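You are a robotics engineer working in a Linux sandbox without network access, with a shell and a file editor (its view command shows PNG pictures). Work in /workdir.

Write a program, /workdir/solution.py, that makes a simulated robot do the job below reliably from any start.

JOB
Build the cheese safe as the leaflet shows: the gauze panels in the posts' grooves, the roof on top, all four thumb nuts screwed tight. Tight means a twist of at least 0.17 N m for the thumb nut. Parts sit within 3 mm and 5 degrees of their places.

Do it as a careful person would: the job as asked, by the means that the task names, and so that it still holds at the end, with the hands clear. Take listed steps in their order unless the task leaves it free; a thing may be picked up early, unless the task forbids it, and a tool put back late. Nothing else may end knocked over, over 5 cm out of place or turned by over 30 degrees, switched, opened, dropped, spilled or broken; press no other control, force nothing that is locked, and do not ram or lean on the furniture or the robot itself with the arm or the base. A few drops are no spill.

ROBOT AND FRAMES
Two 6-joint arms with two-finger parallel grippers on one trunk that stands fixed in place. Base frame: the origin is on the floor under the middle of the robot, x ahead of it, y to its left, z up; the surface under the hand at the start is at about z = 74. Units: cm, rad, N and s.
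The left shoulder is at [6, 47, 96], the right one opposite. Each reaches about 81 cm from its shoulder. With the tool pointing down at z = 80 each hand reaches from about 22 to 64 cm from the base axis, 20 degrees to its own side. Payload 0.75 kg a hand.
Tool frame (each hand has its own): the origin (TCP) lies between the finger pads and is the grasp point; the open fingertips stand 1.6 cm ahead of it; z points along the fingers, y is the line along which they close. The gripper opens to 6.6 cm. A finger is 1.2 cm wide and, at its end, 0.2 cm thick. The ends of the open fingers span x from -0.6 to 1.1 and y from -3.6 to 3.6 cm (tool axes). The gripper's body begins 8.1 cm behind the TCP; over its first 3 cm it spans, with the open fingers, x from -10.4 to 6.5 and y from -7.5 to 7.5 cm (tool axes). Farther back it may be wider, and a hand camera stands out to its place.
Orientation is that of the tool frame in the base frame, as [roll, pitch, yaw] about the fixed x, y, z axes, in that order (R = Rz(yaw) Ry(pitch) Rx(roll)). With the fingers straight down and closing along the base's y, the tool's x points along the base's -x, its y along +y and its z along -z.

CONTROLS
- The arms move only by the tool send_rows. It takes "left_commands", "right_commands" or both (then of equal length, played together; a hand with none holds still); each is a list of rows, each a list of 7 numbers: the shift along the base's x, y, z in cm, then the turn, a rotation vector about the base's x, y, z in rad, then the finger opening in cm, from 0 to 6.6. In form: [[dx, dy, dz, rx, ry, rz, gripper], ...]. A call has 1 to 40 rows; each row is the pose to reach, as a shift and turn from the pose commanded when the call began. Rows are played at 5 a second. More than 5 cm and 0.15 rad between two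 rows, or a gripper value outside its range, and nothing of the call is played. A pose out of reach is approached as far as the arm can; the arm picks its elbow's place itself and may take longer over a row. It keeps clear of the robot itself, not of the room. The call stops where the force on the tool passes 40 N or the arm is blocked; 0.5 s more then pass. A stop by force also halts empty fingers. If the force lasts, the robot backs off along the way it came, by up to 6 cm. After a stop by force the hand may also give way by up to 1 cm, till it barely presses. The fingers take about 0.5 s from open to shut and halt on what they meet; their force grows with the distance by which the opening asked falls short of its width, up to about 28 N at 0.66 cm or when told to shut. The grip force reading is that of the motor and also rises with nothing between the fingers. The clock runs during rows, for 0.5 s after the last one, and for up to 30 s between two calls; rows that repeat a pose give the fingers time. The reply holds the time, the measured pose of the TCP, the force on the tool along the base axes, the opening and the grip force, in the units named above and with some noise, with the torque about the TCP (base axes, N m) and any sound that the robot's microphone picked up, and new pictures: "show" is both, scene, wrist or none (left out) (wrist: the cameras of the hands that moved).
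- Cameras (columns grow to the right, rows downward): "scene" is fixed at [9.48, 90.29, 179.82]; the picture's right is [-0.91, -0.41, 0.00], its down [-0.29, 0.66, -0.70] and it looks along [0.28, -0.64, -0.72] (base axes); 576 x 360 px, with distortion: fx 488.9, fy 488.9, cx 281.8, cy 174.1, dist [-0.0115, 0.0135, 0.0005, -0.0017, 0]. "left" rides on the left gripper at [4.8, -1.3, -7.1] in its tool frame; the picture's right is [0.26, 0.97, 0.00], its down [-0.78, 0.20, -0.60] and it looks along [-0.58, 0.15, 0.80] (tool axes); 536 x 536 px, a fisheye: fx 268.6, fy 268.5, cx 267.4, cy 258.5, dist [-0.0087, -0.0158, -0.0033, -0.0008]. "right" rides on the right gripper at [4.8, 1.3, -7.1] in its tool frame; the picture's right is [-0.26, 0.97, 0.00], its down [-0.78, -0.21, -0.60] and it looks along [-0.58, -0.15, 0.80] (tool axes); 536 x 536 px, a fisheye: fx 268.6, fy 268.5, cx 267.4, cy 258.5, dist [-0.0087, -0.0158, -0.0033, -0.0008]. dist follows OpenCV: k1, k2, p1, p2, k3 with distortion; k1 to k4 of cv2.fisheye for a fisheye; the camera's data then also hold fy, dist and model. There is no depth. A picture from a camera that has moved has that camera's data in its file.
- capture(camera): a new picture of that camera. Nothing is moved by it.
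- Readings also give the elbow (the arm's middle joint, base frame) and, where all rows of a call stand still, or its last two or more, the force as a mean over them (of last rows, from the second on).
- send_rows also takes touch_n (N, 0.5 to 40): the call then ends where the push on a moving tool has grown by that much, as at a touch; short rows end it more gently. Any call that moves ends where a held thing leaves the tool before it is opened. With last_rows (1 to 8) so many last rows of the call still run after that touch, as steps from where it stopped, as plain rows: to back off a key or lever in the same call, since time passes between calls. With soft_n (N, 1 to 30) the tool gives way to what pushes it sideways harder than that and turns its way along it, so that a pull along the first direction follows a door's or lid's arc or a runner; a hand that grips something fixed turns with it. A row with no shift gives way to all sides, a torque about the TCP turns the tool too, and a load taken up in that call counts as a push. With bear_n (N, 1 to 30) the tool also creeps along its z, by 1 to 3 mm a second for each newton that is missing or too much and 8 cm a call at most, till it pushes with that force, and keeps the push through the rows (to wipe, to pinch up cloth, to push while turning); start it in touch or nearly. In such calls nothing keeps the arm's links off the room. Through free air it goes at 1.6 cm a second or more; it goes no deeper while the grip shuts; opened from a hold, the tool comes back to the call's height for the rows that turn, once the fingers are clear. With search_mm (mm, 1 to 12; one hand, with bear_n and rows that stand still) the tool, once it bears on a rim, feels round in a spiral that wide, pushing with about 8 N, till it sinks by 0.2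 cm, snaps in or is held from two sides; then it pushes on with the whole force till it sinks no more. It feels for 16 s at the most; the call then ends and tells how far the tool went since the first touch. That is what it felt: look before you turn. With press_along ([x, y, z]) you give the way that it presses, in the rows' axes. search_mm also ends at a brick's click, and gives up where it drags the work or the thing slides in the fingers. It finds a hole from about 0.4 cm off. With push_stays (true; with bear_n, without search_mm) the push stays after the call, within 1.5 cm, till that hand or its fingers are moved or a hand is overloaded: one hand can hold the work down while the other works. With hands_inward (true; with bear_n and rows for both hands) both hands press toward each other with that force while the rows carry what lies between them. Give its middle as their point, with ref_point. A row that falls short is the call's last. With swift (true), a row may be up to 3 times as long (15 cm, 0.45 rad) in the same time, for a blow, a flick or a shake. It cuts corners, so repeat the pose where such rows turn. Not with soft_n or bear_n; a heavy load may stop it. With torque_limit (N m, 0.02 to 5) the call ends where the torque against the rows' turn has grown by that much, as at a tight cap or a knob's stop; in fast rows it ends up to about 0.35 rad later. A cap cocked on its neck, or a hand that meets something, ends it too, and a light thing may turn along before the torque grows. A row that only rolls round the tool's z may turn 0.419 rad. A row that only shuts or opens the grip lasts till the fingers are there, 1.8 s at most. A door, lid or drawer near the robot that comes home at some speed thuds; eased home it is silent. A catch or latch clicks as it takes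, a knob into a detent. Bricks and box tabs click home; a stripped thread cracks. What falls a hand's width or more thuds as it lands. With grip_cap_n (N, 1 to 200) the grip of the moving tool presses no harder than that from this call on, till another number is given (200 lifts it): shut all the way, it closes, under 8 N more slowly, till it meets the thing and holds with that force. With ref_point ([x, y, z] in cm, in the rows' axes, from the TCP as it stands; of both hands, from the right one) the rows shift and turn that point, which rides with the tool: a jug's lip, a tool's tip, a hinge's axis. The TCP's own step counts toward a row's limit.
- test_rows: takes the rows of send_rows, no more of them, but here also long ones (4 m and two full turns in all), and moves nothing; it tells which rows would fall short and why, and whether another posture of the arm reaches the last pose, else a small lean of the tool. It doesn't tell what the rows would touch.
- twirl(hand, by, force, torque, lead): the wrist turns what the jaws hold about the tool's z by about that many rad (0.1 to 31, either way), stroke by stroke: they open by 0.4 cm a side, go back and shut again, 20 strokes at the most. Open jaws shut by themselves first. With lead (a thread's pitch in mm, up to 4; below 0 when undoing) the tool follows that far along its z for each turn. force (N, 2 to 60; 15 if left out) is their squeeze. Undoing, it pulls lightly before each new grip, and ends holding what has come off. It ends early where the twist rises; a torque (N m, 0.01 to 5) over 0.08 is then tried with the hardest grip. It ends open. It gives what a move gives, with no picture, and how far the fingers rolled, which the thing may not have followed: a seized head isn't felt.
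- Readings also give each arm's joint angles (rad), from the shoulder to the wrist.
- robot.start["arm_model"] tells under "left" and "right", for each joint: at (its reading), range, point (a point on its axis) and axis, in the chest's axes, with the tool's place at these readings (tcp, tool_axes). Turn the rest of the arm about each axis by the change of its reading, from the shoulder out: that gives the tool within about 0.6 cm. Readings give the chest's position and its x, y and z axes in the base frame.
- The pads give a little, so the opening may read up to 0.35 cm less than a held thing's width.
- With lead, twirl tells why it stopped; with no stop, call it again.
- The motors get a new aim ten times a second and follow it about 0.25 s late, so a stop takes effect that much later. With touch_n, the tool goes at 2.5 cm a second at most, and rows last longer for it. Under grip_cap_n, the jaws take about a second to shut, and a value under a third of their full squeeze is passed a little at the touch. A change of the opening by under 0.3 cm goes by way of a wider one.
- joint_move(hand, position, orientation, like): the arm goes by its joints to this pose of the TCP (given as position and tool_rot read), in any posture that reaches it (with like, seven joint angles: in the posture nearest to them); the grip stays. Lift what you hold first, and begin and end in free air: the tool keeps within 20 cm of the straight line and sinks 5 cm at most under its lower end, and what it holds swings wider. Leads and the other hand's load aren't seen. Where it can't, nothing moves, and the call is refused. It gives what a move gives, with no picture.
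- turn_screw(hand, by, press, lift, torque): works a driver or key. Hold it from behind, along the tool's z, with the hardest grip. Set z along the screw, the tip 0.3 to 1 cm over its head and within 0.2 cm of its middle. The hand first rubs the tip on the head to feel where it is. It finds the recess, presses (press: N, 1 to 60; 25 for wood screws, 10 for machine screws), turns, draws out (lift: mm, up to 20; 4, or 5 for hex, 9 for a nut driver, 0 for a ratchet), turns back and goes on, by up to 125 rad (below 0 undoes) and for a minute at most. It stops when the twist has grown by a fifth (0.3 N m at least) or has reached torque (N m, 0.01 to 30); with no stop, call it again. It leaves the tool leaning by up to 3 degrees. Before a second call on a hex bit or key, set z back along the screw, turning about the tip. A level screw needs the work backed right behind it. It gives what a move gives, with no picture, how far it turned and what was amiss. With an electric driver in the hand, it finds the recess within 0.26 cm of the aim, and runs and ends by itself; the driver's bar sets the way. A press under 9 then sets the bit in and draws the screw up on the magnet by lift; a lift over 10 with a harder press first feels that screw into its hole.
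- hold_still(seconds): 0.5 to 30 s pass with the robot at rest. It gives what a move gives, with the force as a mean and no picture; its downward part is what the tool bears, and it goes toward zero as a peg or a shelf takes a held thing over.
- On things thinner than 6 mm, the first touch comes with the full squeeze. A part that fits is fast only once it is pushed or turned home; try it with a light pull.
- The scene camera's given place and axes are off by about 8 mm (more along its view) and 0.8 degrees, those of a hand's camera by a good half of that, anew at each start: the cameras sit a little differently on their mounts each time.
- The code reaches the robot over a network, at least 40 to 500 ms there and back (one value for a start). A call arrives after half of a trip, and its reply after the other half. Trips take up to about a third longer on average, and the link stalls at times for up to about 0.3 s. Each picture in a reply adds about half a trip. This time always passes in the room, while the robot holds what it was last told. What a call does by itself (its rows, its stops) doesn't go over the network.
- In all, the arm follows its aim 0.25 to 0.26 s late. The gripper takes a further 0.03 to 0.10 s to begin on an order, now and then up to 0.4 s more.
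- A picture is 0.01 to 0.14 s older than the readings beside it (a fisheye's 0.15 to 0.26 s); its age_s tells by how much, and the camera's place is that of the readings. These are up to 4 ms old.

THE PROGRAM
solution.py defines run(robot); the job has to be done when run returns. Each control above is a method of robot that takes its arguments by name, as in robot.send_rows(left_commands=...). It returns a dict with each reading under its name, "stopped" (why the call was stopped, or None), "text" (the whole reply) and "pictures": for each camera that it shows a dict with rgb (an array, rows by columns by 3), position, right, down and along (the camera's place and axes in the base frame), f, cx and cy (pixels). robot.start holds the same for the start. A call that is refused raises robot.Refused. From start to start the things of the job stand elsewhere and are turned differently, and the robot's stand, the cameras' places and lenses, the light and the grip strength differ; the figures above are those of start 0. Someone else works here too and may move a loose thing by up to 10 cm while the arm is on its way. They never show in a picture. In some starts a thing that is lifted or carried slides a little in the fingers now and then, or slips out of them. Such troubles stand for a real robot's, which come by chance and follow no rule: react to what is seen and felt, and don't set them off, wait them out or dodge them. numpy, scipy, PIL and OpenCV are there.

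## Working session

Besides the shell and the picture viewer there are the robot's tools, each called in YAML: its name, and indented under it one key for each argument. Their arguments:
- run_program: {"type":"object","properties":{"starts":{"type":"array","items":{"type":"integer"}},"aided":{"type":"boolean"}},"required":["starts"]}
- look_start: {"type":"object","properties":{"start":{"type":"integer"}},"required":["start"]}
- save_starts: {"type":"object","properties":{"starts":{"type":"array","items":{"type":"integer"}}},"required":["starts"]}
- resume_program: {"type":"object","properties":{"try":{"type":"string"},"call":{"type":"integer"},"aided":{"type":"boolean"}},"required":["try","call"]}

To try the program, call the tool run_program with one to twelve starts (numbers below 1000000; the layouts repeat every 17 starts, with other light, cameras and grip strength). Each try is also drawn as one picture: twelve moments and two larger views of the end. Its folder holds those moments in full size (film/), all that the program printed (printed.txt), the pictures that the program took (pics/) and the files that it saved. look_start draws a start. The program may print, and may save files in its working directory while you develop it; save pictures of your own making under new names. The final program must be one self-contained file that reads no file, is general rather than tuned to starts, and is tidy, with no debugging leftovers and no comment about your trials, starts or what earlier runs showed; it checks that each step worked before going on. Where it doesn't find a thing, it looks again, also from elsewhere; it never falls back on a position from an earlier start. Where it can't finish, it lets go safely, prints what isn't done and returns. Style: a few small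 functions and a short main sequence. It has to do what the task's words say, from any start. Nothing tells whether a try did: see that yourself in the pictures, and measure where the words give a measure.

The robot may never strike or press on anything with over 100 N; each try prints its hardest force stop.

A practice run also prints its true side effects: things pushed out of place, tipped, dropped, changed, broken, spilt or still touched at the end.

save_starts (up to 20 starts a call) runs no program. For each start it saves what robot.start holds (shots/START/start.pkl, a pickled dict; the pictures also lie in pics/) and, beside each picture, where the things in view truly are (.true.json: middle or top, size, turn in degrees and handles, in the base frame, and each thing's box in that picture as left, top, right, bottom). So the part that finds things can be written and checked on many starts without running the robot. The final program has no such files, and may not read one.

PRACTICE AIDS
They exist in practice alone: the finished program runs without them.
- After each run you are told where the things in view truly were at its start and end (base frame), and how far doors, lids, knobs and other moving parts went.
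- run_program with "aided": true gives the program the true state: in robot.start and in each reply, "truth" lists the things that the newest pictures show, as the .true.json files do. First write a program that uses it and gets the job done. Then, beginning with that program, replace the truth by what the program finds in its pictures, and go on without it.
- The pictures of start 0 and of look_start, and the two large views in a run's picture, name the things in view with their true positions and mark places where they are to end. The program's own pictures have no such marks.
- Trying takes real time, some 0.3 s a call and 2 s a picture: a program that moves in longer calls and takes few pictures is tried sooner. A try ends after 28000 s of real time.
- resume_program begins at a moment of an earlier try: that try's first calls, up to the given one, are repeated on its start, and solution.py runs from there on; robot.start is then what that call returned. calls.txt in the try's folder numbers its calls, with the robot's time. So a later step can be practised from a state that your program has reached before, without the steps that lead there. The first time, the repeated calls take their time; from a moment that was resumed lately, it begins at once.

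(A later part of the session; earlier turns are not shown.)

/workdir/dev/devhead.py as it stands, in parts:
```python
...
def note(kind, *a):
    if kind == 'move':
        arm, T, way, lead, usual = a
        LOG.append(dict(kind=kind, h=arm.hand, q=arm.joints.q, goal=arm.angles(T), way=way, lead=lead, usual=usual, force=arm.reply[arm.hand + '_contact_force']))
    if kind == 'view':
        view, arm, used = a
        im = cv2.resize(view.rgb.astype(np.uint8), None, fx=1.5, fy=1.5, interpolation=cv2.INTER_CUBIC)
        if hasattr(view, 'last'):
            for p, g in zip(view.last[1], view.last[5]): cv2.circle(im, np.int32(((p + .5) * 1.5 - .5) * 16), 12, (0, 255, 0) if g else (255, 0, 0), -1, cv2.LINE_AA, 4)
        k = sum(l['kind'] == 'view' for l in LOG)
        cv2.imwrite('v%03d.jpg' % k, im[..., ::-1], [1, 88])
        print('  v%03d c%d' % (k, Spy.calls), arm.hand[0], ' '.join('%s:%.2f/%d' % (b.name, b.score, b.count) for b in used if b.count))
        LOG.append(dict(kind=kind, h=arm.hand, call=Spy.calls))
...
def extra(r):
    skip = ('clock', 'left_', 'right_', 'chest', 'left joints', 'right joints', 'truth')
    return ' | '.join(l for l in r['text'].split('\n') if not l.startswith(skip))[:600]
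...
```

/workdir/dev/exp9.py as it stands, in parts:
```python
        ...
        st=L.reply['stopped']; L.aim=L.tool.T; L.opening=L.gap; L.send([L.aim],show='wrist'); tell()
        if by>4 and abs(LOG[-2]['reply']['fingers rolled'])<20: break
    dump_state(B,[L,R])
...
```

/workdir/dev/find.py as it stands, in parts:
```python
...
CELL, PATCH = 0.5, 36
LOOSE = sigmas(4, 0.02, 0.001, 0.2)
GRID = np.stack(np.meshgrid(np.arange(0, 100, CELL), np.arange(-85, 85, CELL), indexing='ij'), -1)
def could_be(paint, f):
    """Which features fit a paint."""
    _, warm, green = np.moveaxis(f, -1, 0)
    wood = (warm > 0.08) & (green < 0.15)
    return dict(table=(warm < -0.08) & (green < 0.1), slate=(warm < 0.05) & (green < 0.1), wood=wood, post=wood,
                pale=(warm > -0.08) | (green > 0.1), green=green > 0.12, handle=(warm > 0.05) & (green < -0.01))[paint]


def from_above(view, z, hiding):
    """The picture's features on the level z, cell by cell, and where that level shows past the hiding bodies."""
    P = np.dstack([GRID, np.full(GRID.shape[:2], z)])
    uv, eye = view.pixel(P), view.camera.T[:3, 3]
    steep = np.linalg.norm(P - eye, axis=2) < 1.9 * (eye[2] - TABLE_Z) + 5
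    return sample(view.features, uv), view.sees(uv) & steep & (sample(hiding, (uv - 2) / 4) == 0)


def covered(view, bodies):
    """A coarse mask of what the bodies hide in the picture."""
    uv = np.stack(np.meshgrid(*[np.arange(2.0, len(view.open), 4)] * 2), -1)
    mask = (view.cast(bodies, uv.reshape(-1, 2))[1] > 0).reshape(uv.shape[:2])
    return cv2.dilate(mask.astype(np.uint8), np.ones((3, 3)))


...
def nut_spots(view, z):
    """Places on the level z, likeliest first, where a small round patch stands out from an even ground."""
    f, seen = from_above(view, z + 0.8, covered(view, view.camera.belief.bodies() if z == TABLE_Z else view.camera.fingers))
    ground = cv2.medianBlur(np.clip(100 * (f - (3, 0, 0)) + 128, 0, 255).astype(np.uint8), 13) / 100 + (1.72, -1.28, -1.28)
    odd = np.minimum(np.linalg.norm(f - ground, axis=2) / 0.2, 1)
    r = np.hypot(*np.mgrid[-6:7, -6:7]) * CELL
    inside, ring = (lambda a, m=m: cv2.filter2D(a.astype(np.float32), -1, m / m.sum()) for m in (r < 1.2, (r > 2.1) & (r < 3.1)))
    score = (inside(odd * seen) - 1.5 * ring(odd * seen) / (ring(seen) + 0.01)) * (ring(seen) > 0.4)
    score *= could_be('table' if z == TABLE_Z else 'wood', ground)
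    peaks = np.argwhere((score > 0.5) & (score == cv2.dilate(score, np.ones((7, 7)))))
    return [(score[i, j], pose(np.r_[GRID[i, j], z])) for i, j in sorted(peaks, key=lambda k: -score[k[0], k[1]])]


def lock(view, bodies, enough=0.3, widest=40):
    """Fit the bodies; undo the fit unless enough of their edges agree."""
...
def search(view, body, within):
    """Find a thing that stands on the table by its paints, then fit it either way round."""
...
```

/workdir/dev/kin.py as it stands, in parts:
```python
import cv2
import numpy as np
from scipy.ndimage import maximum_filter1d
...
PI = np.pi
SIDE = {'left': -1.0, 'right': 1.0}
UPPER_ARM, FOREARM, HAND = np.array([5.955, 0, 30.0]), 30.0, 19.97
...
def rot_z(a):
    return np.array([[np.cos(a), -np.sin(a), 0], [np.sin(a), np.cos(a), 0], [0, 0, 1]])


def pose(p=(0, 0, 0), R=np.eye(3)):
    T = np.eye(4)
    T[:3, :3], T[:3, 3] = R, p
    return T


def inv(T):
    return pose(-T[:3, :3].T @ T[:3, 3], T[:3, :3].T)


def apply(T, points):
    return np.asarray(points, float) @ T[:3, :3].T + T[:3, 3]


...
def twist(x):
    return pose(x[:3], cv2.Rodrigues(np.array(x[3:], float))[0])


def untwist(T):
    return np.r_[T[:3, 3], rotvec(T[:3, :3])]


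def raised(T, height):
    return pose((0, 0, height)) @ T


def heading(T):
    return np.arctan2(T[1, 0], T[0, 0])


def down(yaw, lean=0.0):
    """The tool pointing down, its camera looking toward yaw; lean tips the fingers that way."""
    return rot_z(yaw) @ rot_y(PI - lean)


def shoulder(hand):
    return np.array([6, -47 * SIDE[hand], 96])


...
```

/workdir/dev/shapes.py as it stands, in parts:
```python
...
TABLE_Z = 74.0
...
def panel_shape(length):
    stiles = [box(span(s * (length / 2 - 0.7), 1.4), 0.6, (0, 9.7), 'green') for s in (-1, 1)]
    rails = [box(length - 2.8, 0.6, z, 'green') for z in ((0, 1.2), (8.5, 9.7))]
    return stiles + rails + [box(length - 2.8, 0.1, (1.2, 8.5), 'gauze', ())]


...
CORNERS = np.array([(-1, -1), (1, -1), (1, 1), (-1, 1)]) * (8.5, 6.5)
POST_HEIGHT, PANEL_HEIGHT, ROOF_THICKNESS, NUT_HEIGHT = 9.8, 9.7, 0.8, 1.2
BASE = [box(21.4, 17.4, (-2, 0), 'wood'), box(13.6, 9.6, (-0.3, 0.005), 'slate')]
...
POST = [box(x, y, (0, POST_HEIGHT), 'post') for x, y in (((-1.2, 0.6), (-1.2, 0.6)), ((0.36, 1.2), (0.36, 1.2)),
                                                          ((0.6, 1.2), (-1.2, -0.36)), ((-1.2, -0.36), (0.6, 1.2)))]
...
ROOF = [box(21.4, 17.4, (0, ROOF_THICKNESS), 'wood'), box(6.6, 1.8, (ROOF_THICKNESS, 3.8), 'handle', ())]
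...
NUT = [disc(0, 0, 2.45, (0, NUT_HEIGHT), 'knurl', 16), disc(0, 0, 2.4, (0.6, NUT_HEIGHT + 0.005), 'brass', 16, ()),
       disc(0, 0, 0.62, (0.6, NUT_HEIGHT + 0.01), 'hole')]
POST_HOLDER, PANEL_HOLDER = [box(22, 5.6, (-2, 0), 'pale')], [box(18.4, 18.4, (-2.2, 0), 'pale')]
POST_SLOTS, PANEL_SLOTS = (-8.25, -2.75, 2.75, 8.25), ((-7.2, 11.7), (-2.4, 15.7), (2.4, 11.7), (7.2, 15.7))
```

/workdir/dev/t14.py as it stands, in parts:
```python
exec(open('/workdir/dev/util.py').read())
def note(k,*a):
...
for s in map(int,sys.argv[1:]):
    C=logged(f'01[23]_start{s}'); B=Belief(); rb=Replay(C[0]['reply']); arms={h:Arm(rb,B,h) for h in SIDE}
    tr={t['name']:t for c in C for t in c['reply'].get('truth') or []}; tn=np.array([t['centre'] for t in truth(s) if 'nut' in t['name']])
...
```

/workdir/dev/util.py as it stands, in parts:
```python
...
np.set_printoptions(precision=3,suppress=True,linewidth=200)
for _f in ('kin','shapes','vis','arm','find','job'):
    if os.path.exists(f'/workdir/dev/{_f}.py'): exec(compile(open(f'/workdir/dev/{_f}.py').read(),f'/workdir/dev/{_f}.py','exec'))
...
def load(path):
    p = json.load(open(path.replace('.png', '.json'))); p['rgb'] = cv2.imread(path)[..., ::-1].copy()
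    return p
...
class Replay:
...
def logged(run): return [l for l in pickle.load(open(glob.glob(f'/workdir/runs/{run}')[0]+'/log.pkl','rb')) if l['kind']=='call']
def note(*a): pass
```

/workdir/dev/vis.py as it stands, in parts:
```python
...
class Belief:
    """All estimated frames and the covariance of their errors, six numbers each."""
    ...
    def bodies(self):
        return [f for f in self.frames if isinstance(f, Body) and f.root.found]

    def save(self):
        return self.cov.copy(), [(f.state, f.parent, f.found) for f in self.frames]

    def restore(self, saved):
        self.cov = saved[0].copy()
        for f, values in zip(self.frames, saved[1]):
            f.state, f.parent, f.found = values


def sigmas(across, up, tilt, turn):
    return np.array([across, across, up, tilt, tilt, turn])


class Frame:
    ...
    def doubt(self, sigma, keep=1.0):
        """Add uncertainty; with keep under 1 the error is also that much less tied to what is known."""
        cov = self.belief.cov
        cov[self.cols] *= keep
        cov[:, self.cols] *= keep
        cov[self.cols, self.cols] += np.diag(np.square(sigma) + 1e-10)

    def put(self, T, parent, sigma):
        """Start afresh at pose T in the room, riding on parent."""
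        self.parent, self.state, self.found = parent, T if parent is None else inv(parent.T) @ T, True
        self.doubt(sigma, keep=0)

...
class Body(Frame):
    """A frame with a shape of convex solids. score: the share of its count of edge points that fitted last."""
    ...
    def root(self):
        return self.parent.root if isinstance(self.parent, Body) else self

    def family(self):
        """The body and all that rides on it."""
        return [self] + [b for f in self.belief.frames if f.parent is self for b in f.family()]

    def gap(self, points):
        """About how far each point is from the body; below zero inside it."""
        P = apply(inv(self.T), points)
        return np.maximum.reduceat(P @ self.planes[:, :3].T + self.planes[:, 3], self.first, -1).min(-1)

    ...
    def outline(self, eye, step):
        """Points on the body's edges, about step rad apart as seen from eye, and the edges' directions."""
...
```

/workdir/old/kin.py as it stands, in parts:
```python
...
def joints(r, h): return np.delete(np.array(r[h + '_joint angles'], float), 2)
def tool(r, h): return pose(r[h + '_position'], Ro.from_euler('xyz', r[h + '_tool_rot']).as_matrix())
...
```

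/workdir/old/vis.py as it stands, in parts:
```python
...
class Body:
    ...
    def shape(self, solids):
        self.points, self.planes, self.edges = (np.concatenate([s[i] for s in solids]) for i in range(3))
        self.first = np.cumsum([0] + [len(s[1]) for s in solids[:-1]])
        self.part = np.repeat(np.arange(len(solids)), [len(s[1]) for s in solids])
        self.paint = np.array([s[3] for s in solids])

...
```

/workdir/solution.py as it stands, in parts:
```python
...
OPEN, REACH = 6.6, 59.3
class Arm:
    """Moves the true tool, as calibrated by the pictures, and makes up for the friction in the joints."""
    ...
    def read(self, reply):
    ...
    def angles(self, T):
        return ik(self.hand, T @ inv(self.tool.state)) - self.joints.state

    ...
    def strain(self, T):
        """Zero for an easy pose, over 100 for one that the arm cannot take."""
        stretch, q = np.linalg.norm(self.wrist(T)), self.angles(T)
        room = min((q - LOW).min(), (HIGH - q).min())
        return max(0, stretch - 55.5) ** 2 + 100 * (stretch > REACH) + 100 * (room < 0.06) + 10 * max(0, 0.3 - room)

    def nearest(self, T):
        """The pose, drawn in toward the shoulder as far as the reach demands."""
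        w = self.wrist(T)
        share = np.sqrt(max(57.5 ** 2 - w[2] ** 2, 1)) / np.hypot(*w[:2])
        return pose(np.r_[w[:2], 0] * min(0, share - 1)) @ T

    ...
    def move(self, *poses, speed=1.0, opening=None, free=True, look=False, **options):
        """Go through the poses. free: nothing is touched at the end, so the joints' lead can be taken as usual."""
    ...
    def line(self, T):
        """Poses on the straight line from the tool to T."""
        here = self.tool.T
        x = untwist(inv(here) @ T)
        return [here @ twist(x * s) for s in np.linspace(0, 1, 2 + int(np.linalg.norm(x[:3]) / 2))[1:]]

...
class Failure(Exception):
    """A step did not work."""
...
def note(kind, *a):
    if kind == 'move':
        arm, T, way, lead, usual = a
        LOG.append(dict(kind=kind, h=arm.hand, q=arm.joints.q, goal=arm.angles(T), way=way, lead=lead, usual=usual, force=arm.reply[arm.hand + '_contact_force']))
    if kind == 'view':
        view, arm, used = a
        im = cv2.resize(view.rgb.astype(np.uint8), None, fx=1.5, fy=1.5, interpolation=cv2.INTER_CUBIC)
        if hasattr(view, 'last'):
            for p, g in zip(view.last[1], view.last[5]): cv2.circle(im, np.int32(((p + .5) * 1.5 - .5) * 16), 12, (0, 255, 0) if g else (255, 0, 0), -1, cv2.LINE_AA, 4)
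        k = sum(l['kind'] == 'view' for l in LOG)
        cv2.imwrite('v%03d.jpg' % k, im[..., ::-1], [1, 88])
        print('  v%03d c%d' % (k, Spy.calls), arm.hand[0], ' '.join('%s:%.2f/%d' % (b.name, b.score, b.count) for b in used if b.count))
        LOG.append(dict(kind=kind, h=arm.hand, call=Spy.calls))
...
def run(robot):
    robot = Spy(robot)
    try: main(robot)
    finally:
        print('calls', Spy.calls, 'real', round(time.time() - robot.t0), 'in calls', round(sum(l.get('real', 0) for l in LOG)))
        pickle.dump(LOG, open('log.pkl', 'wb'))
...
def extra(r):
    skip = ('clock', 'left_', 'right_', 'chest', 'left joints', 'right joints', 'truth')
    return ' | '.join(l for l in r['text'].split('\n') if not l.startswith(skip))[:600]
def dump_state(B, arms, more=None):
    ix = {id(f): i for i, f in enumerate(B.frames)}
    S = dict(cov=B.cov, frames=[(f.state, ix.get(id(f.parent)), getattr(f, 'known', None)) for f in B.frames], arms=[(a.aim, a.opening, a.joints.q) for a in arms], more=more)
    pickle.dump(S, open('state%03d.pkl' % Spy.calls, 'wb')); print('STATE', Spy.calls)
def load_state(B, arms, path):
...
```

```bash
cd /workdir && cat > dev/bench.py <<'EOF'
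# ---------------------------------------------------------------- the bench and what stands on it

Seat = namedtuple('Seat', 'parent state depth')
ON_TABLE = Seat(None, None, 0.0)
SEATED, NUDGED, ASTRAY = sigmas(0.08, 0.05, 0.01, 0.015), sigmas(0.1, 0.003, 0, 0.01), sigmas(0.6, 0.02, 0.001, 0.06)
LOOKOUTS = (((38, 14, 105), -20, 0), ((52, 20, 104), 10, 15), ((38, 42, 104), -100, -5),
            ((56, 42, 103), -20, 15), ((30, 22, 104), -70, -5), ((42, 2, 103), -45, 25))


def grips(height, yaws, leans, back=0.0, up=0.0):
    return [pose((0, 0, height), down(np.radians(yaw), np.radians(lean))) @ pose((-back, 0, -up)) for yaw in yaws for lean in leans]


# For each kind of part: its grips, its width between the fingers, and in how many turns it looks the same.
HANDLING = dict(post=(grips(8.6, (0, 90, 180, 270), (0, 12, 24, 36), back=0.3), 2.3, 1),
                panel=(grips(9.1, [0], (0, 10, 20)), 0.5, 2),
                roof=(grips(2.9, [0], (0, 10, 20, 30, 40)), 1.8, 2),
                nut=(grips(0.85, [0], (0, 15, 30, 40), back=0.3, up=1.1), 2.25, 12))


class Part(Body):
    """A body that is handled, and the seat that it is in."""

    def __init__(self, belief, name, solids, seat=ON_TABLE):
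        super().__init__(belief, name, solids, seat.state if seat.parent else pose((0, 0, TABLE_Z)), seat.parent, SEATED)
        self.seat, (self.grips, self.width, self.turns) = seat, HANDLING[name]
        self.opening = self.width + 1.7


class Bench:
    """The arms, the things on the table, and a map of where the table shows bare."""

    def __init__(self, robot):
        self.belief = belief = Belief()
        self.arms = [Arm(robot, belief, hand) for hand in SIDE]
        self.base = Body(belief, 'base', BASE, pose((0, 0, TABLE_Z + 2)))
        post_holder = Body(belief, 'post holder', POST_HOLDER, pose((0, 0, TABLE_Z + 2), rot_z(-PI / 2)))
        panel_holder = Body(belief, 'panel holder', PANEL_HOLDER, pose((0, 0, TABLE_Z + 2.2), rot_z(-PI / 2)))
        self.posts = [Part(belief, 'post', POST, Seat(post_holder, pose((x, 0, 0)), 1.3)) for x in POST_SLOTS]
        self.panels = [Part(belief, 'panel', panel_shape(n), Seat(panel_holder, pose((0, y, -1.7)), 1.7)) for y, n in PANEL_SLOTS]
        self.roof, self.nuts = Part(belief, 'roof', ROOF), [Part(belief, 'nut', NUT) for _ in range(4)]
        self.large, self.bare = [self.base, panel_holder, self.roof, post_holder], np.zeros(GRID.shape[:2])

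    def things(self, *but):
        return [b for b in self.belief.bodies() if b.name != 'finger' and b not in but]

    def top(self):
        """The level above all that stands on the table."""
        return max([TABLE_Z + 13.5] + [apply(b.T, b.points)[:, 2].max() for b in self.things() if b.root.parent is None])

    def look(self, arm, wanted=None):
        """Fit what is near to a new picture, and search it for the wanted thing if that is not in its place."""
        view = arm.view()
        arm.joints.doubt(np.full(6, 3e-4))
        if arm.gap > 0.3:
            lock(view, arm.fingers)
        roots = [b for b in self.things() if b.root is b and np.linalg.norm((b.T - arm.tool.T)[:2, 3]) < 3 * b.points.max() + 8]
        wanted = wanted and wanted.root
        shown = []
        for body in sorted(roots, key=lambda b: (b.name == 'nut', b is not wanted)):
            body.doubt(NUDGED / 10)
            if lock(view, body.family()) or (body is wanted or body.parent) and self.recover(view, body):
                shown.append(body)
        note('view', view, arm, roots, shown)  # DEV
        return view, shown

    def recover(self, view, body):
        """Find a thing again that has been moved, or has slid in the fingers."""
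        saved = self.belief.save()
        body.doubt(sigmas(0.5, 0.5, 0.1, 0.1) if body.parent else ASTRAY)
        if lock(view, body.family(), 0.45):
            return True
        self.belief.restore(saved)
        if body.name == 'nut' and not body.parent:
            return find_nut(view, body, TABLE_Z, 14)
        return not body.parent and search(view, body, 14)

    def missing(self):
        return [b for b in self.large + self.nuts if not b.found]

    def survey(self, least=3):
        """Look round with both hands, from more places as long as something is missing."""
        for lookouts in (LOOKOUTS[:least], LOOKOUTS[least:]):
            for arm in self.arms:
                for (x, y, z), yaw, lean in lookouts:
                    if self.missing() or lookouts[0] is LOOKOUTS[0]:
                        side = -SIDE[arm.hand]
                        self.travel(arm, pose((x, side * y, z), down(np.radians(side * yaw), np.radians(lean))), look=True)
                        self.scan(arm)

    def scan(self, arm):
        view, shown = self.look(arm)
        for body in self.large:
            if body not in shown and not body.parent and not lock(view, body.family() if body.found else arm.fingers, 0.45) \
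                    or not body.found:
                search(view, body, 14 if body.found else 200)
        for nut in self.nuts:
            if not nut.found and not find_nut(view, nut, TABLE_Z, 200):
                break
        f, seen = from_above(view, TABLE_Z, covered(view, self.belief.bodies()))
        self.bare += seen * np.where(could_be('table', f), 1, -1)
        note('view', view, arm, self.large + self.nuts, [b for b in self.large + self.nuts if b.found])  # DEV

    def travel(self, arm, T, **options):
        """Take the hand to T over the top of everything, with the other hand out of the way."""
        for other in self.arms:
            if other is not arm:
                self.park(other)
        hang = -(apply(arm.held.T, arm.held.points) - arm.tool.T[:3, 3])[:, 2].min() if arm.held else 0
        if not arm.move(*arm.way(T, self.top() + max(hang, 2) + 2.5), **options):
            raise Failure('the %s arm was stopped on its way: %s' % (arm.hand, arm.reply['stopped']))

    def park(self, arm):
        rest = pose((27, -45 * SIDE[arm.hand], 101), down(0))
        if np.linalg.norm((arm.tool.T - rest)[:3, 3]) > 5:
            arm.move(*arm.way(rest, self.top() + 5))


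EOF
cat > dev/job.py <<'EOF'
# ---------------------------------------------------------------- choosing grips

def obstacles(bench, place, *but):
    """Points on the edges of the things round a place."""
    eye = place + (0, 0, 100)
    points = np.concatenate([np.r_[b.outline(eye, 0.02)[0], apply(b.T, b.points)] for b in bench.things(*but)])
    return np.r_[points[np.linalg.norm(points - place, axis=1) < 22], [eye]]


def clearance(T, opening, points):
    """About how near the hand at T comes to the points."""
    x, y, z = apply(inv(T), points).T
    body = np.max([np.abs(x + 1.95) - 8.45, np.abs(y) - 7.5, z + 8.1], 0)
    camera = np.max([np.abs(x - 5) - 2, np.abs(y) - 3.5, z + 5.8], 0)
    fingers = np.max([np.abs(x - 0.2) - 1.1 + 0.3 * z, np.abs(y) - opening / 2 - 0.9 + 0.45 * z, z - 1.6], 0)
    return min(body.min(), camera.min(), fingers.min() + 0.5)


def effort(arm, T, lift, opening, points):
    """The cost of working at T and of lifting straight up from there; over 100 where it cannot be done."""
    cost = arm.strain(T)
    if cost < 100:
        room = clearance(T, opening, points)
        cost += arm.strain(raised(T, lift)) + 20 * (1 + T[2, 2]) + 100 * (room < 0.3) + 10 * max(0, 1.5 - room)
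    return cost


def seat_pose(seat):
    return seat.parent.T @ seat.state if seat.parent else seat.state


def ways_to_hold(bench, part, T, depth):
    """For each arm and grip, the least effort of handling the part at T, and the turn of the part that gives it."""
    points = obstacles(bench, T[:3, 3], part)
    turns = [pose(R=rot_z(2 * PI * k / part.turns)) for k in range(part.turns)]
    costs = np.array([[[effort(arm, T @ turn @ grip, depth + 1, part.opening, points) for turn in turns]
                       for grip in part.grips] for arm in bench.arms])
    return costs.min(2), np.array(turns)[costs.argmin(2)]


def route(bench, part, goals, stages=(), upright=False):
    """The cheapest way to a goal, with a new grip at a stage where needed: its cost, and the first leg's
    arm, grip on the part, seat, and grip on the seat."""
    def ways(seat):
        return ways_to_hold(bench, part, seat_pose(seat), seat.depth)

    here, turn = ways_to_hold(bench, part, part.T, part.seat.depth)
    legs = [(seat, *ways(seat)) for seat in goals]
    for _, costs, _ in legs if upright else ():
        costs[:, 1:] += 100
    if min((here + costs).min() for _, costs, _ in legs) > 25:
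        last = np.min([costs for _, costs, _ in legs], 0)
        legs += [(seat, costs + 15 + (costs + last).min(), turns) for seat in stages for costs, turns in [ways(seat)]]
    seat, costs, turns = min(legs, key=lambda leg: (here + leg[1]).min())
    a, g = np.unravel_index((here + costs).argmin(), here.shape)
    return (here + costs).min(), bench.arms[a], turn[a, g] @ part.grips[g], seat, turns[a, g] @ inv(turn[a, g])


# ---------------------------------------------------------------- picking and putting

def approach(bench, arm, body, grip, opening):
    """Hover over a grip and look. True if the body shows there; else it is looked for and False returned."""
    before = body.T
    bench.travel(arm, arm.column(body.T @ grip, (body.T @ grip)[2, 3] + 5)[-1], opening=opening, look=True)
    if body.root in bench.look(arm, body)[1]:
        return np.linalg.norm((body.T @ grip - before @ grip)[:3, 3]) < 2.0
    bench.travel(arm, arm.column(body.T @ grip, bench.top() + 14)[-1], look=True)
    if body.root not in bench.look(arm, body)[1]:
        body.root.found = False
        bench.survey()
    if not body.root.found:
        raise Failure('the %s is lost' % body.root.name)
    return False


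def pick(bench, arm, part, grip):
    """Grip a part. False if it is not in the fingers then."""
    if not approach(bench, arm, part, grip, part.opening):
        return False
    arm.move(*arm.line(part.T @ grip), speed=0.5)
    arm.grip(0)
    note('say', 'pick', part.name, arm.hand, untwist(inv(part.T @ grip) @ arm.tool.T), arm.gap)  # DEV
    part.root.doubt(NUDGED)
    if abs(arm.gap - part.width) > 0.25:
        arm.grip(part.opening)
        return False
    shift = untwist(inv(arm.tool.T) @ part.T @ grip) * (1, 0, 1, 0, 1, 0)
    part.put(arm.tool.T @ twist(shift) @ inv(grip), arm.tool, sigmas(0.15, 0.1, 0.02, 0.03))
    arm.held = part
    lift = part.seat.depth + 1
    arm.move(*arm.line(raised(arm.tool.T, lift)), speed=0.4)
    return True


def lower(bench, arm, seat, turn, push):
    """Line the held part up over its seat, feel whether it enters, and push it that far past home."""
    part = arm.held

    def goal(height):
        return raised(seat_pose(seat), height) @ turn @ inv(part.state)

    def miss():
        return untwist(inv(seat_pose(seat) @ turn) @ part.T)

    for _ in range(6):
        bench.travel(arm, arm.nearest(goal(seat.depth + 1.6), REACH - 0.5), look=True) if miss()[2] > seat.depth + 4 or np.hypot(*miss()[:2]) > 2 \
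            else arm.move(*arm.line(raised(arm.tool.T, seat.depth + 1.6 - miss()[2])), speed=0.3, look=True)
        part.doubt(sigmas(0.05, 0.05, 0.008, 0.008))
        bench.look(arm, seat.parent)
        note('say', 'over', part.name, miss(), 'in hand', untwist(part.state), arm.gap)  # DEV
        if abs(arm.gap - part.width) > 0.25:
            return False
        probe = max(seat.depth - 0.9, -push)
        arm.move(goal(seat.depth + 0.7), goal(probe), speed=0.15, free=False)
        note('say', 'probe', miss(), arm.reply[arm.hand + '_contact_force'])  # DEV
        if miss()[2] < max(probe, 0) + 0.4:
            if probe > -push:
                arm.move(*arm.line(goal(-push)), speed=0.35, free=False)
            note('say', 'down', miss(), arm.reply[arm.hand + '_contact_force'])  # DEV
            if miss()[2] < 0.3:
                return True
        if seat.parent:
            seat.parent.root.doubt(NUDGED)
    raise Failure('the %s does not go into its place' % part.name)


def release(bench, arm, seat, turn):
    """Let go of the held part in its seat, rise and look at it."""
    part, arm.held = arm.held, None
    arm.grip(part.opening)
    part.put(seat_pose(seat) @ turn, seat.parent, SEATED if seat.depth else sigmas(0.2, 0.02, 0.001, 0))
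    part.seat = seat
    part.root.doubt(NUDGED)
    arm.move(*arm.column(arm.tool.T, arm.tool.T[2, 3] + 6), speed=0.6, look=True)
    bench.look(arm, part)
    note('say', 'placed', untwist(inv(seat_pose(seat) @ turn) @ part.T), part.score, part.count)  # DEV


def bring(bench, part, goals, stages=(), upright=False, finish=release):
    """Move a part to one of the goals, and finish there."""
    for _ in range(7):
        cost, arm, grip, seat, turn = route(bench, part, goals, stages, upright)
        note('say', 'route', part.name, cost, arm.hand, 'lean', np.degrees(np.arccos(-grip[2, 2])), seat_pose(seat)[:3, 3], any(seat is g for g in goals))  # DEV
        if cost > 100:
            raise Failure('the %s cannot be reached' % part.name)
        if pick(bench, arm, part, grip):
            if not lower(bench, arm, seat, turn, 0.35 if seat.depth else 0.15):
                raise Failure('the %s slipped out' % part.name)
            if any(seat is goal for goal in goals):
                return finish(bench, arm, seat, turn)
            release(bench, arm, seat, turn)
    raise Failure('the %s could not be moved' % part.name)


# ---------------------------------------------------------------- sliding the base to where the arms can build on it

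def flat(T):
    return complex(*T[:2, 3])


def cells(places):
    """The map's cells at places given as x + iy."""
    return tuple(np.clip(np.round((part - GRID[0, 0, k]) / CELL).astype(int), 0, GRID.shape[k] - 1)
                 for k, part in enumerate((places.real, places.imag)))


def room_round(bodies):
    """For each cell, about how far it is from the bodies."""
    points = np.dstack([GRID, np.full(GRID.shape[:2], TABLE_Z + 0.4)])
    return np.min([b.gap(points) for b in bodies], 0)


def front_edge(bench):
    """Where the bare table begins."""
    band = bench.bare[:, np.abs(GRID[0, :, 1]) < 35]
    return GRID[np.argmax(np.convolve((band > 0).sum(1) > (band < 0).sum(1) + 10, np.ones(6))[5:] == 6), 0, 0]


def overreach(hand, place, z, along=0, lean=0.0):
    """How far the wrist is stretched beyond ease for work at a place, with the tool leaning either way along a line."""
    radius = np.min([abs(place + s * along * HAND * np.sin(lean) - complex(*shoulder(hand)[:2])) for s in (-1, 1)], 0)
    return np.maximum(np.hypot(radius, z + HAND * np.cos(lean) - shoulder(hand)[2]) - 55, 0)


def from_base(points, place, turn):
    """How far points lie from the base if it stands at that place and turn."""
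    p = (points - place) / turn
    return np.hypot(np.maximum(abs(p.real) - 10.7, 0), np.maximum(abs(p.imag) - 8.7, 0))


def choose_site(bench):
    """The best pose for the base that it can be slid to, what is gained by that, and the nuts that are in the way."""
    start, yaw = flat(bench.base.T), heading(bench.base.T)
    x, y, angle = np.reshape(np.meshgrid(np.arange(-24, 9), np.arange(-15, 25), np.radians(np.arange(-90, 91, 10))), (3, -1, 1))
    place, turn = start + x + 1j * y, np.exp(1j * (yaw + angle))
    corners = CORNERS @ (1, 1j)
    sides = np.roll(corners, -1) - corners
    studs = np.min([overreach(hand, place + turn * corners, 90.5) for hand in SIDE], 0)
    panels = overreach('left', place + turn * (corners + sides / 2), 96.5, turn * sides / abs(sides), 0.2)
    cost = (studs ** 2 + panels ** 2).sum(1) + overreach('right', place, 92, turn, 0.35)[:, 0] ** 2 / 2
    cost += 0.05 * np.hypot(x, y)[:, 0] + abs(angle[:, 0])
    rim = (corners[:, None] + sides[:, None] * np.arange(8) / 8).ravel()
    rim = rim.real * 10.7 / 8.5 + 1j * rim.imag * 8.7 / 6.5
    room = np.minimum(room_round(bench.large[1:]), GRID[..., 0] - front_edge(bench) + 1.5)
    outer = (start + np.exp(1j * yaw) * rim).real.max()
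    nuts = [nut for nut in bench.nuts if nut.found]
    in_way = np.zeros((len(place), len(nuts)), bool)
    for share in (0.25, 0.5, 0.75, 1):
        at, by = start + share * (place - start), np.exp(1j * (yaw + share * angle))
        tight = np.maximum(1 + share - room[cells(at + by * rim)].min(1), 0)
        cost += 4 * tight ** 2 + np.maximum((at + by * rim).real.max(1) - outer, 0) ** 2
        in_way |= from_base(np.array([flat(nut.T) for nut in nuts]), at, by) < (2 if share < 1 else 4.5)
    best = (cost + 6 * in_way.sum(1)).argmin()
    stay = (abs(x) + abs(y) + abs(angle)).argmin()
    note('say', 'site', place[best], np.degrees(yaw + angle[best]), cost[best], cost[stay], 'edge', front_edge(bench), studs[best], panels[best])  # DEV
    site = pose((place[best, 0].real, place[best, 0].imag, bench.base.T[2, 3]), rot_z(yaw + angle[best, 0]))
    return site, cost[stay] - cost[best], [nut for nut, near in zip(nuts, in_way[best]) if near]


def free_spots(bench, near, site, count=10):
    """Seats on bare table, clear of the things and of the base's site, nearest first."""
    places = GRID @ (1, 1j)
    free = cv2.erode((bench.bare > 0).astype(np.uint8), np.ones((13, 13))) & (room_round(bench.large) > 5) & (room_round(bench.nuts) > 5)
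    free &= from_base(places, flat(site), np.exp(1j * heading(site))) > 11
    spots = sorted(places[::10, ::10][free[::10, ::10] > 0], key=lambda p: abs(p - flat(near.T)))
    return [Seat(None, pose((p.real, p.imag, TABLE_Z)), 0.0) for p in spots[:count]]


def slide(bench, site):
    """Pinch the thin wall beside a socket and slide the base toward the site, as far as one grip reaches."""
    base, options = bench.base, []
    shift, angle = (site - base.T)[:3, 3], heading(site @ inv(base.T))

    def on_way(share):
        return pose(base.T[:3, 3] + share * shift, rot_z(heading(base.T) + share * angle))

    points = obstacles(bench, base.T[:3, 3], base)
    for corner, out in ((c, np.sign(c) * axis) for c in CORNERS for axis in np.eye(2)):
        for grip in grips(0, np.degrees(np.arctan2(out[1], out[0])) + np.array([-90, 90]), (0, 10), back=0.26, up=0.77):
            grip = pose(np.r_[corner + 1.52 * out, 0]) @ grip
            for arm in bench.arms:
                costs = [effort(arm, on_way(share) @ grip, 1.5, 2.5, points) for share in (0, 0.25, 0.5, 0.75, 1)]
                turning = np.abs(np.diff([arm.angles(on_way(share) @ grip)[5] for share in (0, 0.25, 0.5, 0.75, 1)])) > 2
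                costs = np.maximum.accumulate(costs)[1:] + 100 * np.cumsum(turning)
                options += [(cost + 20 * (3 - k), (k + 1) / 4, arm, grip) for k, cost in enumerate(costs)]
    cost, share, arm, grip = min(options, key=lambda option: option[0])
    note('say', 'slide', cost, share, arm.hand, grip[:3, 3])  # DEV
    if cost > 100:
        raise Failure('the base cannot be reached')
    if approach(bench, arm, base, grip, 2.5):
        arm.move(*arm.line(raised(base.T @ grip, 1.5)), base.T @ grip, speed=0.3, free=False)
        note('say', 'in', untwist(inv(base.T @ grip) @ arm.tool.T))  # DEV
        if (arm.tool.T - base.T @ grip)[2, 3] < 0.35:
            arm.grip(0)
            note('say', 'gap', arm.gap)  # DEV
            hold = inv(base.T) @ arm.tool.T
            arm.move(*[on_way(s) @ hold for s in np.linspace(0, share, 7)[1:]], speed=0.4, free=False)
            T = arm.tool.T @ inv(hold)
            note('say', 'slid', untwist(inv(on_way(share)) @ T), arm.reply[arm.hand + '_contact_force'])  # DEV
            arm.guess_aim()
            arm.grip(2.5)
            base.put(pose(np.r_[T[:2, 3], base.T[2, 3]], rot_z(heading(T))), None, ASTRAY)
        arm.move(*arm.line(raised(arm.tool.T, 1.5)), *arm.column(raised(arm.tool.T, 1.5), bench.top() + 8), speed=0.6, look=True)
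        bench.look(arm, base)


def place_base(bench):
    for _ in range(8):
        site, gain, in_way = choose_site(bench)
        if in_way:
            bring(bench, in_way[0], free_spots(bench, in_way[0], site))
        elif gain > 4:
            slide(bench, site)
        else:
            return
    raise Failure('the base could not be brought within reach')


# ---------------------------------------------------------------- the leaflet's steps

def farthest_first(seats):
    return sorted(seats, key=lambda seat: -np.linalg.norm(seat_pose(seat)[:3, 3] - shoulder('left')))


def set_posts(bench):
    def socket(k, turn):
        return Seat(bench.base, pose(np.r_[CORNERS[k], 0], rot_z(turn * PI / 2)), 1.3)

    seats, posts = farthest_first([socket(k, k) for k in range(4)]), list(bench.posts)
    for i, seat in enumerate(seats):
        stages = [Seat(bench.base, s.state @ pose(R=rot_z(k * PI / 2)), 1.3) for s in seats[i + 1:] for k in range(4)]
        post = min(posts, key=lambda post: route(bench, post, [seat], stages[-4:])[0])
        bring(bench, post, [seat], stages)
        posts.remove(post)
        note('state', bench)  # DEV


def set_panels(bench):
    panels = list(bench.panels)
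    for seat in farthest_first([Seat(bench.base, pose(np.r_[(CORNERS[k] + CORNERS[k - 3]) / 2, 0], rot_z(k * PI / 2)), POST_HEIGHT)
                                for k in range(4)]):
        long = abs(seat.state[1, 3]) > 1
        panel = next(p for p in panels if (p.points[:, 0].max() > 7) == long)
        bring(bench, panel, [seat])
        panels.remove(panel)
        note('state', bench)  # DEV


def set_roof(bench):
    bring(bench, bench.roof, [Seat(bench.base, pose((0, 0, POST_HEIGHT)), 1.6)])
    note('state', bench)  # DEV


def tighten(bench, arm, seat, turn):
    for _ in range(4):
        z = arm.tool.T[2, 3]
        arm.read(arm.robot.twirl(hand=arm.hand, by=31, force=15, torque=0.22, lead=1))
        note('say', 'twirl', arm.tool.T[2, 3] - z, arm.gap, extra(arm.reply))  # DEV
        if arm.reply['stopped'] or arm.reply['fingers rolled'] < 25:
            break
    arm.guess_aim()
    release(bench, arm, Seat(seat.parent, raised(seat.state, -0.8), 0.8), turn)


def set_nuts(bench):
    nuts = list(bench.nuts)
    stages = [Seat(bench.roof, pose((x, y, ROOF_THICKNESS)), 0.0) for x in (-3.5, 3.5) for y in (-5.5, 5.5)]
    for corner in CORNERS:
        seat = Seat(bench.base, pose(np.r_[corner, POST_HEIGHT + 1.6]), 0.0)
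        nut = min(nuts, key=lambda nut: abs(flat(nut.T) - flat(seat_pose(seat))))
        bring(bench, nut, [seat], stages, upright=True, finish=tighten)
        nuts.remove(nut)
        note('state', bench)  # DEV


def main(robot):
    bench = Bench(robot)
    note('resume', bench)  # DEV
    try:
        bench.survey()
        if any(not body.found for body in bench.large):
            raise Failure('not found: ' + ', '.join(body.name for body in bench.missing()))
        for step in (place_base, set_posts, set_panels, set_roof, set_nuts):
            step(bench)
            note('state', bench)  # DEV
    except Failure as failure:
        print('Not done:', failure)
    for arm in bench.arms:
        bench.park(arm)
EOF
python3 - <<'EOF'
s=open('/workdir/dev/find.py').read()
s=s.replace("""    f, seen = from_above(view, z + 0.8, covered(view, view.camera.belief.bodies() if z == TABLE_Z else view.camera.fingers))
""","""    hiding = [b for b in view.camera.belief.bodies() if z == TABLE_Z or b.name in ('finger', 'nut')]
    f, seen = from_above(view, z + 0.8, covered(view, hiding))
""")
s+='''

def find_nut(view, nut, z, within):
    """Find a nut that lies on the level z, at most that far from where it was."""
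    belief, before = nut.belief, nut.T[:3, 3]
    saved, nut.found = belief.save(), False
    for likeness, T in nut_spots(view, z)[:6]:
        if np.linalg.norm((T[:3, 3] - before)[:2]) < within:
            nut.put(T, None, LOOSE * (1, 1, 1, 1, 1, 0))
            if lock(view, [nut], 1.25 - likeness, 8):
                return True
    belief.restore(saved)
    return False


'''
open('/workdir/dev/find.py','w').write(s)
s=open('/workdir/dev/kin.py').read()
s=s.replace("import cv2\n","from collections import namedtuple\n\nimport cv2\n",1)
open('/workdir/dev/kin.py','w').write(s)
s=open('/workdir/dev/util.py').read()
s=s.replace("('kin','shapes','vis','arm','find','job')","('kin','shapes','vis','find','arm','bench','job')")
open('/workdir/dev/util.py','w').write(s)
EOF
cat > build.sh <<'EOF'
#!/bin/bash
# ./build.sh [extra files]  -> dev build of solution.py
cd /workdir/dev; for f in kin.py shapes.py vis.py find.py arm.py bench.py job.py devhead.py "$@"; do cat $f; echo; done > ../solution.py; python3 -m py_compile ../solution.py
EOF
cat shots/0/pics/000_scene.true.json | head -c 1500; python3 -c "
import pickle; s=pickle.load(open('/workdir/shots/0/start.pkl','rb')); print(s.keys())"
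```

```text
{"time_s": 0.0, "things": [{"name": "cheese safe base", "centre": [55.5, 5.8, 75.0], "size": [21.4, 17.4, 2.0], "yaw": 37.0, "tilt": 0, "foot_top_z": [74.0, 76.0], "box": [221, 161, 305, 220]}, {"name": "corner post", "centre": [60.2, 42.2, 81.0], "size": [2.4, 2.4, 12.7], "yaw": -70.0, "tilt": 0, "foot_top_z": [74.7, 87.4], "box": [167, 253, 187, 285]}, {"name": "corner post", "centre": [62.2, 37.1, 81.0], "size": [2.4, 2.4, 12.7], "yaw": -70.0, "tilt": 0, "foot_top_z": [74.7, 87.4], "box": [173, 235, 191, 266]}, {"name": "corner post", "centre": [64.1, 31.9, 81.0], "size": [2.4, 2.4, 12.7], "yaw": -70.0, "tilt": 0, "foot_top_z": [74.7, 87.4], "box": [177, 216, 195, 248]}, {"name": "corner post", "centre": [66.0, 26.8, 81.0], "size": [2.4, 2.4, 12.7], "yaw": -70.0, "tilt": 0, "foot_top_z": [74.7, 87.4], "box": [182, 199, 198, 231]}, {"name": "short gauze panel", "centre": [35.6, 37.7, 79.3], "size": [11.7, 0.6, 9.7], "yaw": -89.0, "tilt": 0, "foot_top_z": [74.5, 84.2], "box": [267, 263, 290, 323]}, {"name": "long gauze panel", "centre": [40.4, 37.7, 79.3], "size": [15.7, 0.6, 9.7], "yaw": -89.0, "tilt": 0, "foot_top_z": [74.5, 84.2], "box": [244, 250, 276, 323]}, {"name": "short gauze panel", "centre": [45.2, 37.8, 79.3], "size": [11.7, 0.6, 9.7], "yaw": -89.0, "tilt": 0, "foot_top_z": [74.5, 84.2], "box": [228, 250, 255, 309]}, {"name": "long gauze panel", "centre": [50.0, 37.9, 79.3], "size": [15.7, 0.6, 9.7], "yaw": -89.0, "tilt": 0, "foot_top_z": [74.5, 84.2], "box": [20dict_keys(['stopped', 'text', 'clock', 'left_position', 'left_tool_rot', 'left_contact_force', 'left_wrist_torque', 'left_finger_gap', 'left_grip_force', 'left_joint angles', 'left_elbow', 'right_position', 'right_tool_rot', 'right_contact_force', 'right_wrist_torque', 'right_finger_gap',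 'right_grip_force', 'right_joint angles', 'right_elbow', 'chest position', 'chest axes', 'pictures', 'arm_model'])
```

```bash
cd /workdir && python3 - <<'EOF'
import re
s=open('dev/kin.py').read().replace("from collections import namedtuple\n\n","");open('dev/kin.py','w').write(s)
s=open('dev/bench.py').read()
s=s.replace("""Seat = namedtuple('Seat', 'parent state depth')
ON_TABLE = Seat(None, None, 0.0)
""","")
s=s.replace('''class Part(Body):
    """A body that is handled, and the seat that it is in."""

    def __init__(self, belief, name, solids, seat=ON_TABLE):
        super().__init__(belief, name, solids, seat.state if seat.parent else pose((0, 0, TABLE_Z)), seat.parent, SEATED)
''','''class Seat:
    """A pose for a part, on a parent body or in the room, and how deep the part goes in there."""

    def __init__(self, parent, state, depth=0.0):
        self.parent, self.state, self.depth = parent, state, depth

    @property
    def T(self):
        return self.parent.T @ self.state if self.parent else self.state


class Part(Body):
    """A body that is handled, and the seat that it is in."""

    def __init__(self, belief, name, solids, seat=Seat(None, pose((0, 0, TABLE_Z)))):
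        super().__init__(belief, name, solids, seat.state, seat.parent, SEATED)
''')
s=s.replace('''np.zeros(GRID.shape[:2])

''','''np.zeros(GRID.shape[:2])
        self.sockets = [Seat(self.base, pose(np.r_[CORNERS[k], 0], rot_z(k * PI / 2)), 1.3) for k in range(4)]
        self.grooves = [Seat(self.base, pose(np.r_[CORNERS[k] + CORNERS[k - 3], 0] / 2, rot_z(k * PI / 2)), POST_HEIGHT) for k in range(4)]
        self.crown = Seat(self.base, pose((0, 0, POST_HEIGHT)), STUD_HEIGHT)
        self.studs = [Seat(self.base, pose(np.r_[corner, POST_HEIGHT + STUD_HEIGHT])) for corner in CORNERS]

    def vacant(self, seats):
        """The seats that hold no part yet, the farthest from the left shoulder first."""
        taken = [b.seat for b in self.belief.frames if isinstance(b, Part)]
        return sorted((s for s in seats if s not in taken), key=lambda s: -np.linalg.norm(s.T[:3, 3] - shoulder('left')))

''')
s=s.replace('''        for body in self.large:
            if body not in shown and not body.parent and not lock(view, body.family() if body.found else arm.fingers, 0.45) \\
                    or not body.found:
                search(view, body, 14 if body.found else 200)
''','''        for body in self.large:
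            if not body.found:
                search(view, body, 200)
            elif body not in shown and not body.parent and not lock(view, body.family(), 0.45):
                search(view, body, 14)
''')
open('dev/bench.py','w').write(s)
s=open('dev/shapes.py').read()
s=s.replace("POST_HEIGHT, PANEL_HEIGHT, ROOF_THICKNESS, NUT_HEIGHT = 9.8, 9.7, 0.8, 1.2","POST_HEIGHT, STUD_HEIGHT, ROOF_THICKNESS, NUT_HEIGHT = 9.8, 1.6, 0.8, 1.2").replace("POST_HEIGHT + 1.6","POST_HEIGHT + STUD_HEIGHT")
open('dev/shapes.py','w').write(s)
s=open('dev/job.py').read()
s=s.replace('''def seat_pose(seat):
    return seat.parent.T @ seat.state if seat.parent else seat.state


''','').replace('seat_pose(seat)','seat.T')
s=s.replace("any(seat is g for g in goals)","seat in goals").replace("any(seat is goal for goal in goals)","seat in goals")
s=s.replace("Seat(None, pose((p.real, p.imag, TABLE_Z)), 0.0)","Seat(None, pose((p.real, p.imag, TABLE_Z)))")
a=s.index("def farthest_first"); 
s=s[:a]+'''def set_posts(bench):
    for socket in bench.vacant(bench.sockets):
        stages = [Seat(bench.base, s.state @ pose(R=rot_z(k * PI / 2)), s.depth)
                  for s in bench.vacant(bench.sockets) if s is not socket for k in range(4)]
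        post = min((p for p in bench.posts if p.seat not in bench.sockets), key=lambda p: route(bench, p, [socket], stages[-4:])[0])
        bring(bench, post, [socket], stages)
        note('state', bench)  # DEV


def set_panels(bench):
    for groove in bench.vacant(bench.grooves):
        long = abs(groove.state[1, 3]) > 1
        bring(bench, next(p for p in bench.panels if p.seat not in bench.grooves and (p.points.max(0)[0] > 7) == long), [groove])
        note('state', bench)  # DEV


def set_roof(bench):
    if bench.vacant([bench.crown]):
        bring(bench, bench.roof, [bench.crown])


def tighten(bench, arm, seat, turn):
    for _ in range(4):
        z = arm.tool.T[2, 3]
        arm.read(arm.robot.twirl(hand=arm.hand, by=31, force=15, torque=0.22, lead=1))
        note('say', 'twirl', arm.tool.T[2, 3] - z, arm.gap, extra(arm.reply))  # DEV
        if arm.reply['stopped'] or arm.reply['fingers rolled'] < 25:
            break
    arm.guess_aim()
    release(bench, arm, seat, raised(turn, ROOF_THICKNESS - STUD_HEIGHT))


def set_nuts(bench):
    stages = [Seat(bench.roof, pose((x, y, ROOF_THICKNESS))) for x in (-3.5, 3.5) for y in (-5.5, 5.5)]
    for stud in bench.vacant(bench.studs):
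        nut = min((n for n in bench.nuts if n.seat not in bench.studs), key=lambda n: abs(flat(n.T) - flat(stud.T)))
        bring(bench, nut, [stud], stages, upright=True, finish=tighten)
        note('state', bench)  # DEV


def main(robot):
    bench = Bench(robot)
    try:
        if not note('resume', bench):  # DEV
            bench.survey()
        if any(not body.found for body in bench.large):
            raise Failure('not found: ' + ', '.join(body.name for body in bench.missing()))
        for step in (place_base, set_posts, set_panels, set_roof, set_nuts):
            step(bench)
            note('state', bench)  # DEV
    except Failure as failure:
        print('Not done:', failure)
    for arm in bench.arms:
        bench.park(arm)
'''
s=s.replace('''def place_base(bench):
    for _ in range(8):
''','''def place_base(bench):
    if len(bench.vacant(bench.sockets)) < 4:
        return
    for _ in range(8):
''')
open('dev/job.py','w').write(s)
EOF
cat > dev/devhead.py <<'EOF'


import pickle, time, os
LOG = []
RESUME = None
np.set_printoptions(precision=2, suppress=True, linewidth=200)
D = np.radians
def fmt(a):
    if isinstance(a, (float, np.floating)): return '%.2f' % a
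    if isinstance(a, np.ndarray) and a.shape == (6,): return '[%.2f %.2f %.2f|%.0f %.0f %.0f]' % (*a[:3], *(1e3 * a[3:]))
    return str(a)
def say(*a):
    with open('trace.txt', 'a') as f: print('c%d t%.0f' % (Spy.calls, Spy.clock), *map(fmt, a), file=f)
def note(kind, *a):
    if kind == 'move':
        arm, T, way, lead, usual = a
        LOG.append(dict(kind=kind, h=arm.hand, q=arm.joints.q, goal=arm.angles(T), way=way, lead=lead, usual=usual, force=arm.reply[arm.hand + '_contact_force']))
    if kind == 'view':
        view, arm, used, shown = a
        im = cv2.resize(view.rgb.astype(np.uint8), None, fx=1.5, fy=1.5, interpolation=cv2.INTER_CUBIC)
        for uv, good, _ in view.drawn.values():
            for p, g in zip(uv, good): cv2.circle(im, np.int32(((p + .5) * 1.5 - .5) * 16), 12, (0, 255, 0) if g else (255, 0, 0), -1, cv2.LINE_AA, 4)
        cv2.imwrite('v%03d.jpg' % Spy.calls, im[..., ::-1], [1, 88])
        say('  view', arm.hand[0], 'fing %.2f' % np.mean([f.score for f in arm.fingers]), ' '.join(
            ('' if r in shown else 'LOST') + '(' + ' '.join('%s:%.2f/%d' % (b.name, b.score, b.count) for b in r.family() if b.count) + ')' for r in used))
    if kind == 'say': say(*a)
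    if kind == 'search': say('  search', a[0].name, a[1], np.round(a[2], 2))
    if kind == 'state': pickle.dump(dump_state(a[0]), open('state%03d.pkl' % Spy.calls, 'wb')); say('STATE', Spy.calls)
    if kind == 'before':
        LOG.append(dict(kind=kind, call=Spy.calls, state=dump_state(a[0]), h=a[1].hand))
    if kind == 'resume' and RESUME:
        load_state(a[0], pickle.load(open(RESUME, 'rb'))); return True
class Spy:
    calls = 0; clock = 0
    def __init__(s, robot): s.robot = robot; s.start = robot.start; s.Refused = robot.Refused; s.t0 = time.time()
    def __getattr__(s, name):
        def call(**kw):
            t = time.time(); r = getattr(s.robot, name)(**kw); Spy.calls += 1; Spy.clock = r['clock']
            LOG.append(dict(kind='call', name=name, kw=kw, reply=r, real=time.time() - t))
            if r.get('stopped'): say('  STOP', r['stopped'])
            if r.get('sound'): say('  SOUND', r['sound'])
            return r
        return call
def run(robot):
    robot = Spy(robot)
    try: main(robot)
    finally:
        print('calls', Spy.calls, 'clock', round(Spy.clock), 'real', round(time.time() - robot.t0), 'in calls', round(sum(l.get('real', 0) for l in LOG)))
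        pickle.dump(LOG, open('log.pkl', 'wb'))
def tpose(t, dz=0): return pose(np.array(t['centre']) + [0, 0, dz], rot_z(D(t['yaw'])))
def extra(r):
    skip = ('clock', 'left_', 'right_', 'chest', 'left joints', 'right joints', 'truth')
    return ' | '.join(l for l in r['text'].split('\n') if not l.startswith(skip))[:600]
def all_seats(b): return b.sockets + b.grooves + [b.crown] + b.studs
def dump_state(b):
    B = b.belief; ix = {id(f): i for i, f in enumerate(B.frames)}
    seat = lambda s: all_seats(b).index(s) if s in all_seats(b) else (ix.get(id(s.parent)), s.state, s.depth)
    return dict(cov=B.cov.copy(), frames=[(f.state, ix.get(id(f.parent)), f.found, seat(f.seat) if hasattr(f, 'seat') else None) for f in B.frames],
                arms=[(a.aim, a.opening, a.joints.q, ix.get(id(a.held)), a.gap) for a in b.arms], bare=b.bare.astype(np.int8))
def load_state(b, S, read=True):
    B = b.belief; B.cov = S['cov'].copy(); fr = lambda p: None if p is None else B.frames[p]; b.bare = S['bare'].astype(float)
    for f, (s, p, k, seat) in zip(B.frames, S['frames']):
        f.state, f.parent, f.found = s, fr(p), k
        if seat is not None: f.seat = all_seats(b)[seat] if isinstance(seat, int) else Seat(fr(seat[0]), *seat[1:])
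    for a, (aim, o, q, held, gap) in zip(b.arms, S['arms']):
        a.aim, a.opening, a.joints.q, a.held, a.gap = aim, o, q, fr(held), gap
        if read: a.read(a.reply)
EOF
python3 - <<'EOF'
s=open('/workdir/dev/bench.py').read()
s=s.replace("""        view = arm.view()
        arm.joints.doubt""","""        view = arm.view()
        note('before', self, arm)  # DEV
        arm.joints.doubt""")
open('/workdir/dev/bench.py','w').write(s)
EOF
cat > dev/mksurvey.py <<'EOF'
# replay the logged surveys -> dev/survey/L.pkl (state after survey)
exec(open('/workdir/dev/util.py').read())
src=open('/workdir/dev/devhead.py').read(); exec(src[src.index('def all_seats'):])
os.makedirs('/workdir/dev/survey',exist_ok=True); ims=[]
for s in map(int,sys.argv[1:]):
    C=logged(f'01[23]_start{s}'); b=Bench(Replay(C[0]['reply'])); t0=time.time()
    for k,c in enumerate([c for c in C if c['reply'].get('pictures')]):
        for h,p in c['reply']['pictures'].items():
            A=b.arms[h=='right']; A.read(c['reply']); b.scan(A)
    print(s%17,[m.name for m in b.missing()],'edge',front_edge(b),'%.1fs'%(time.time()-t0))
    pickle.dump(dump_state(b),open(f'/workdir/dev/survey/{s%17}.pkl','wb'))
EOF
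(python3 dev/mksurvey.py 34 35 36 37 38 39 40 41 42 & python3 dev/mksurvey.py 43 44 45 46 47 48 49 50; wait)
```

```text
9 [] edge 14.0 11.7s
10 [] edge 25.0 12.7s
11 [] edge 0.0 10.3s
12 [] edge 25.5 12.3s
13 [] edge 21.0 11.2s
14 [] edge 14.0 10.9s
15 [] edge 12.5 11.9s
16 [] edge 25.5 11.3s
0 [] edge 30.5 11.9s
1 [] edge 17.5 11.0s
2 [] edge 14.0 10.8s
3 [] edge 14.0 11.9s
4 [] edge 25.0 11.8s
5 [] edge 26.0 10.3s
6 [] edge 30.5 10.7s
7 [] edge 26.5 10.7s
8 [] edge 21.0 10.5s
```

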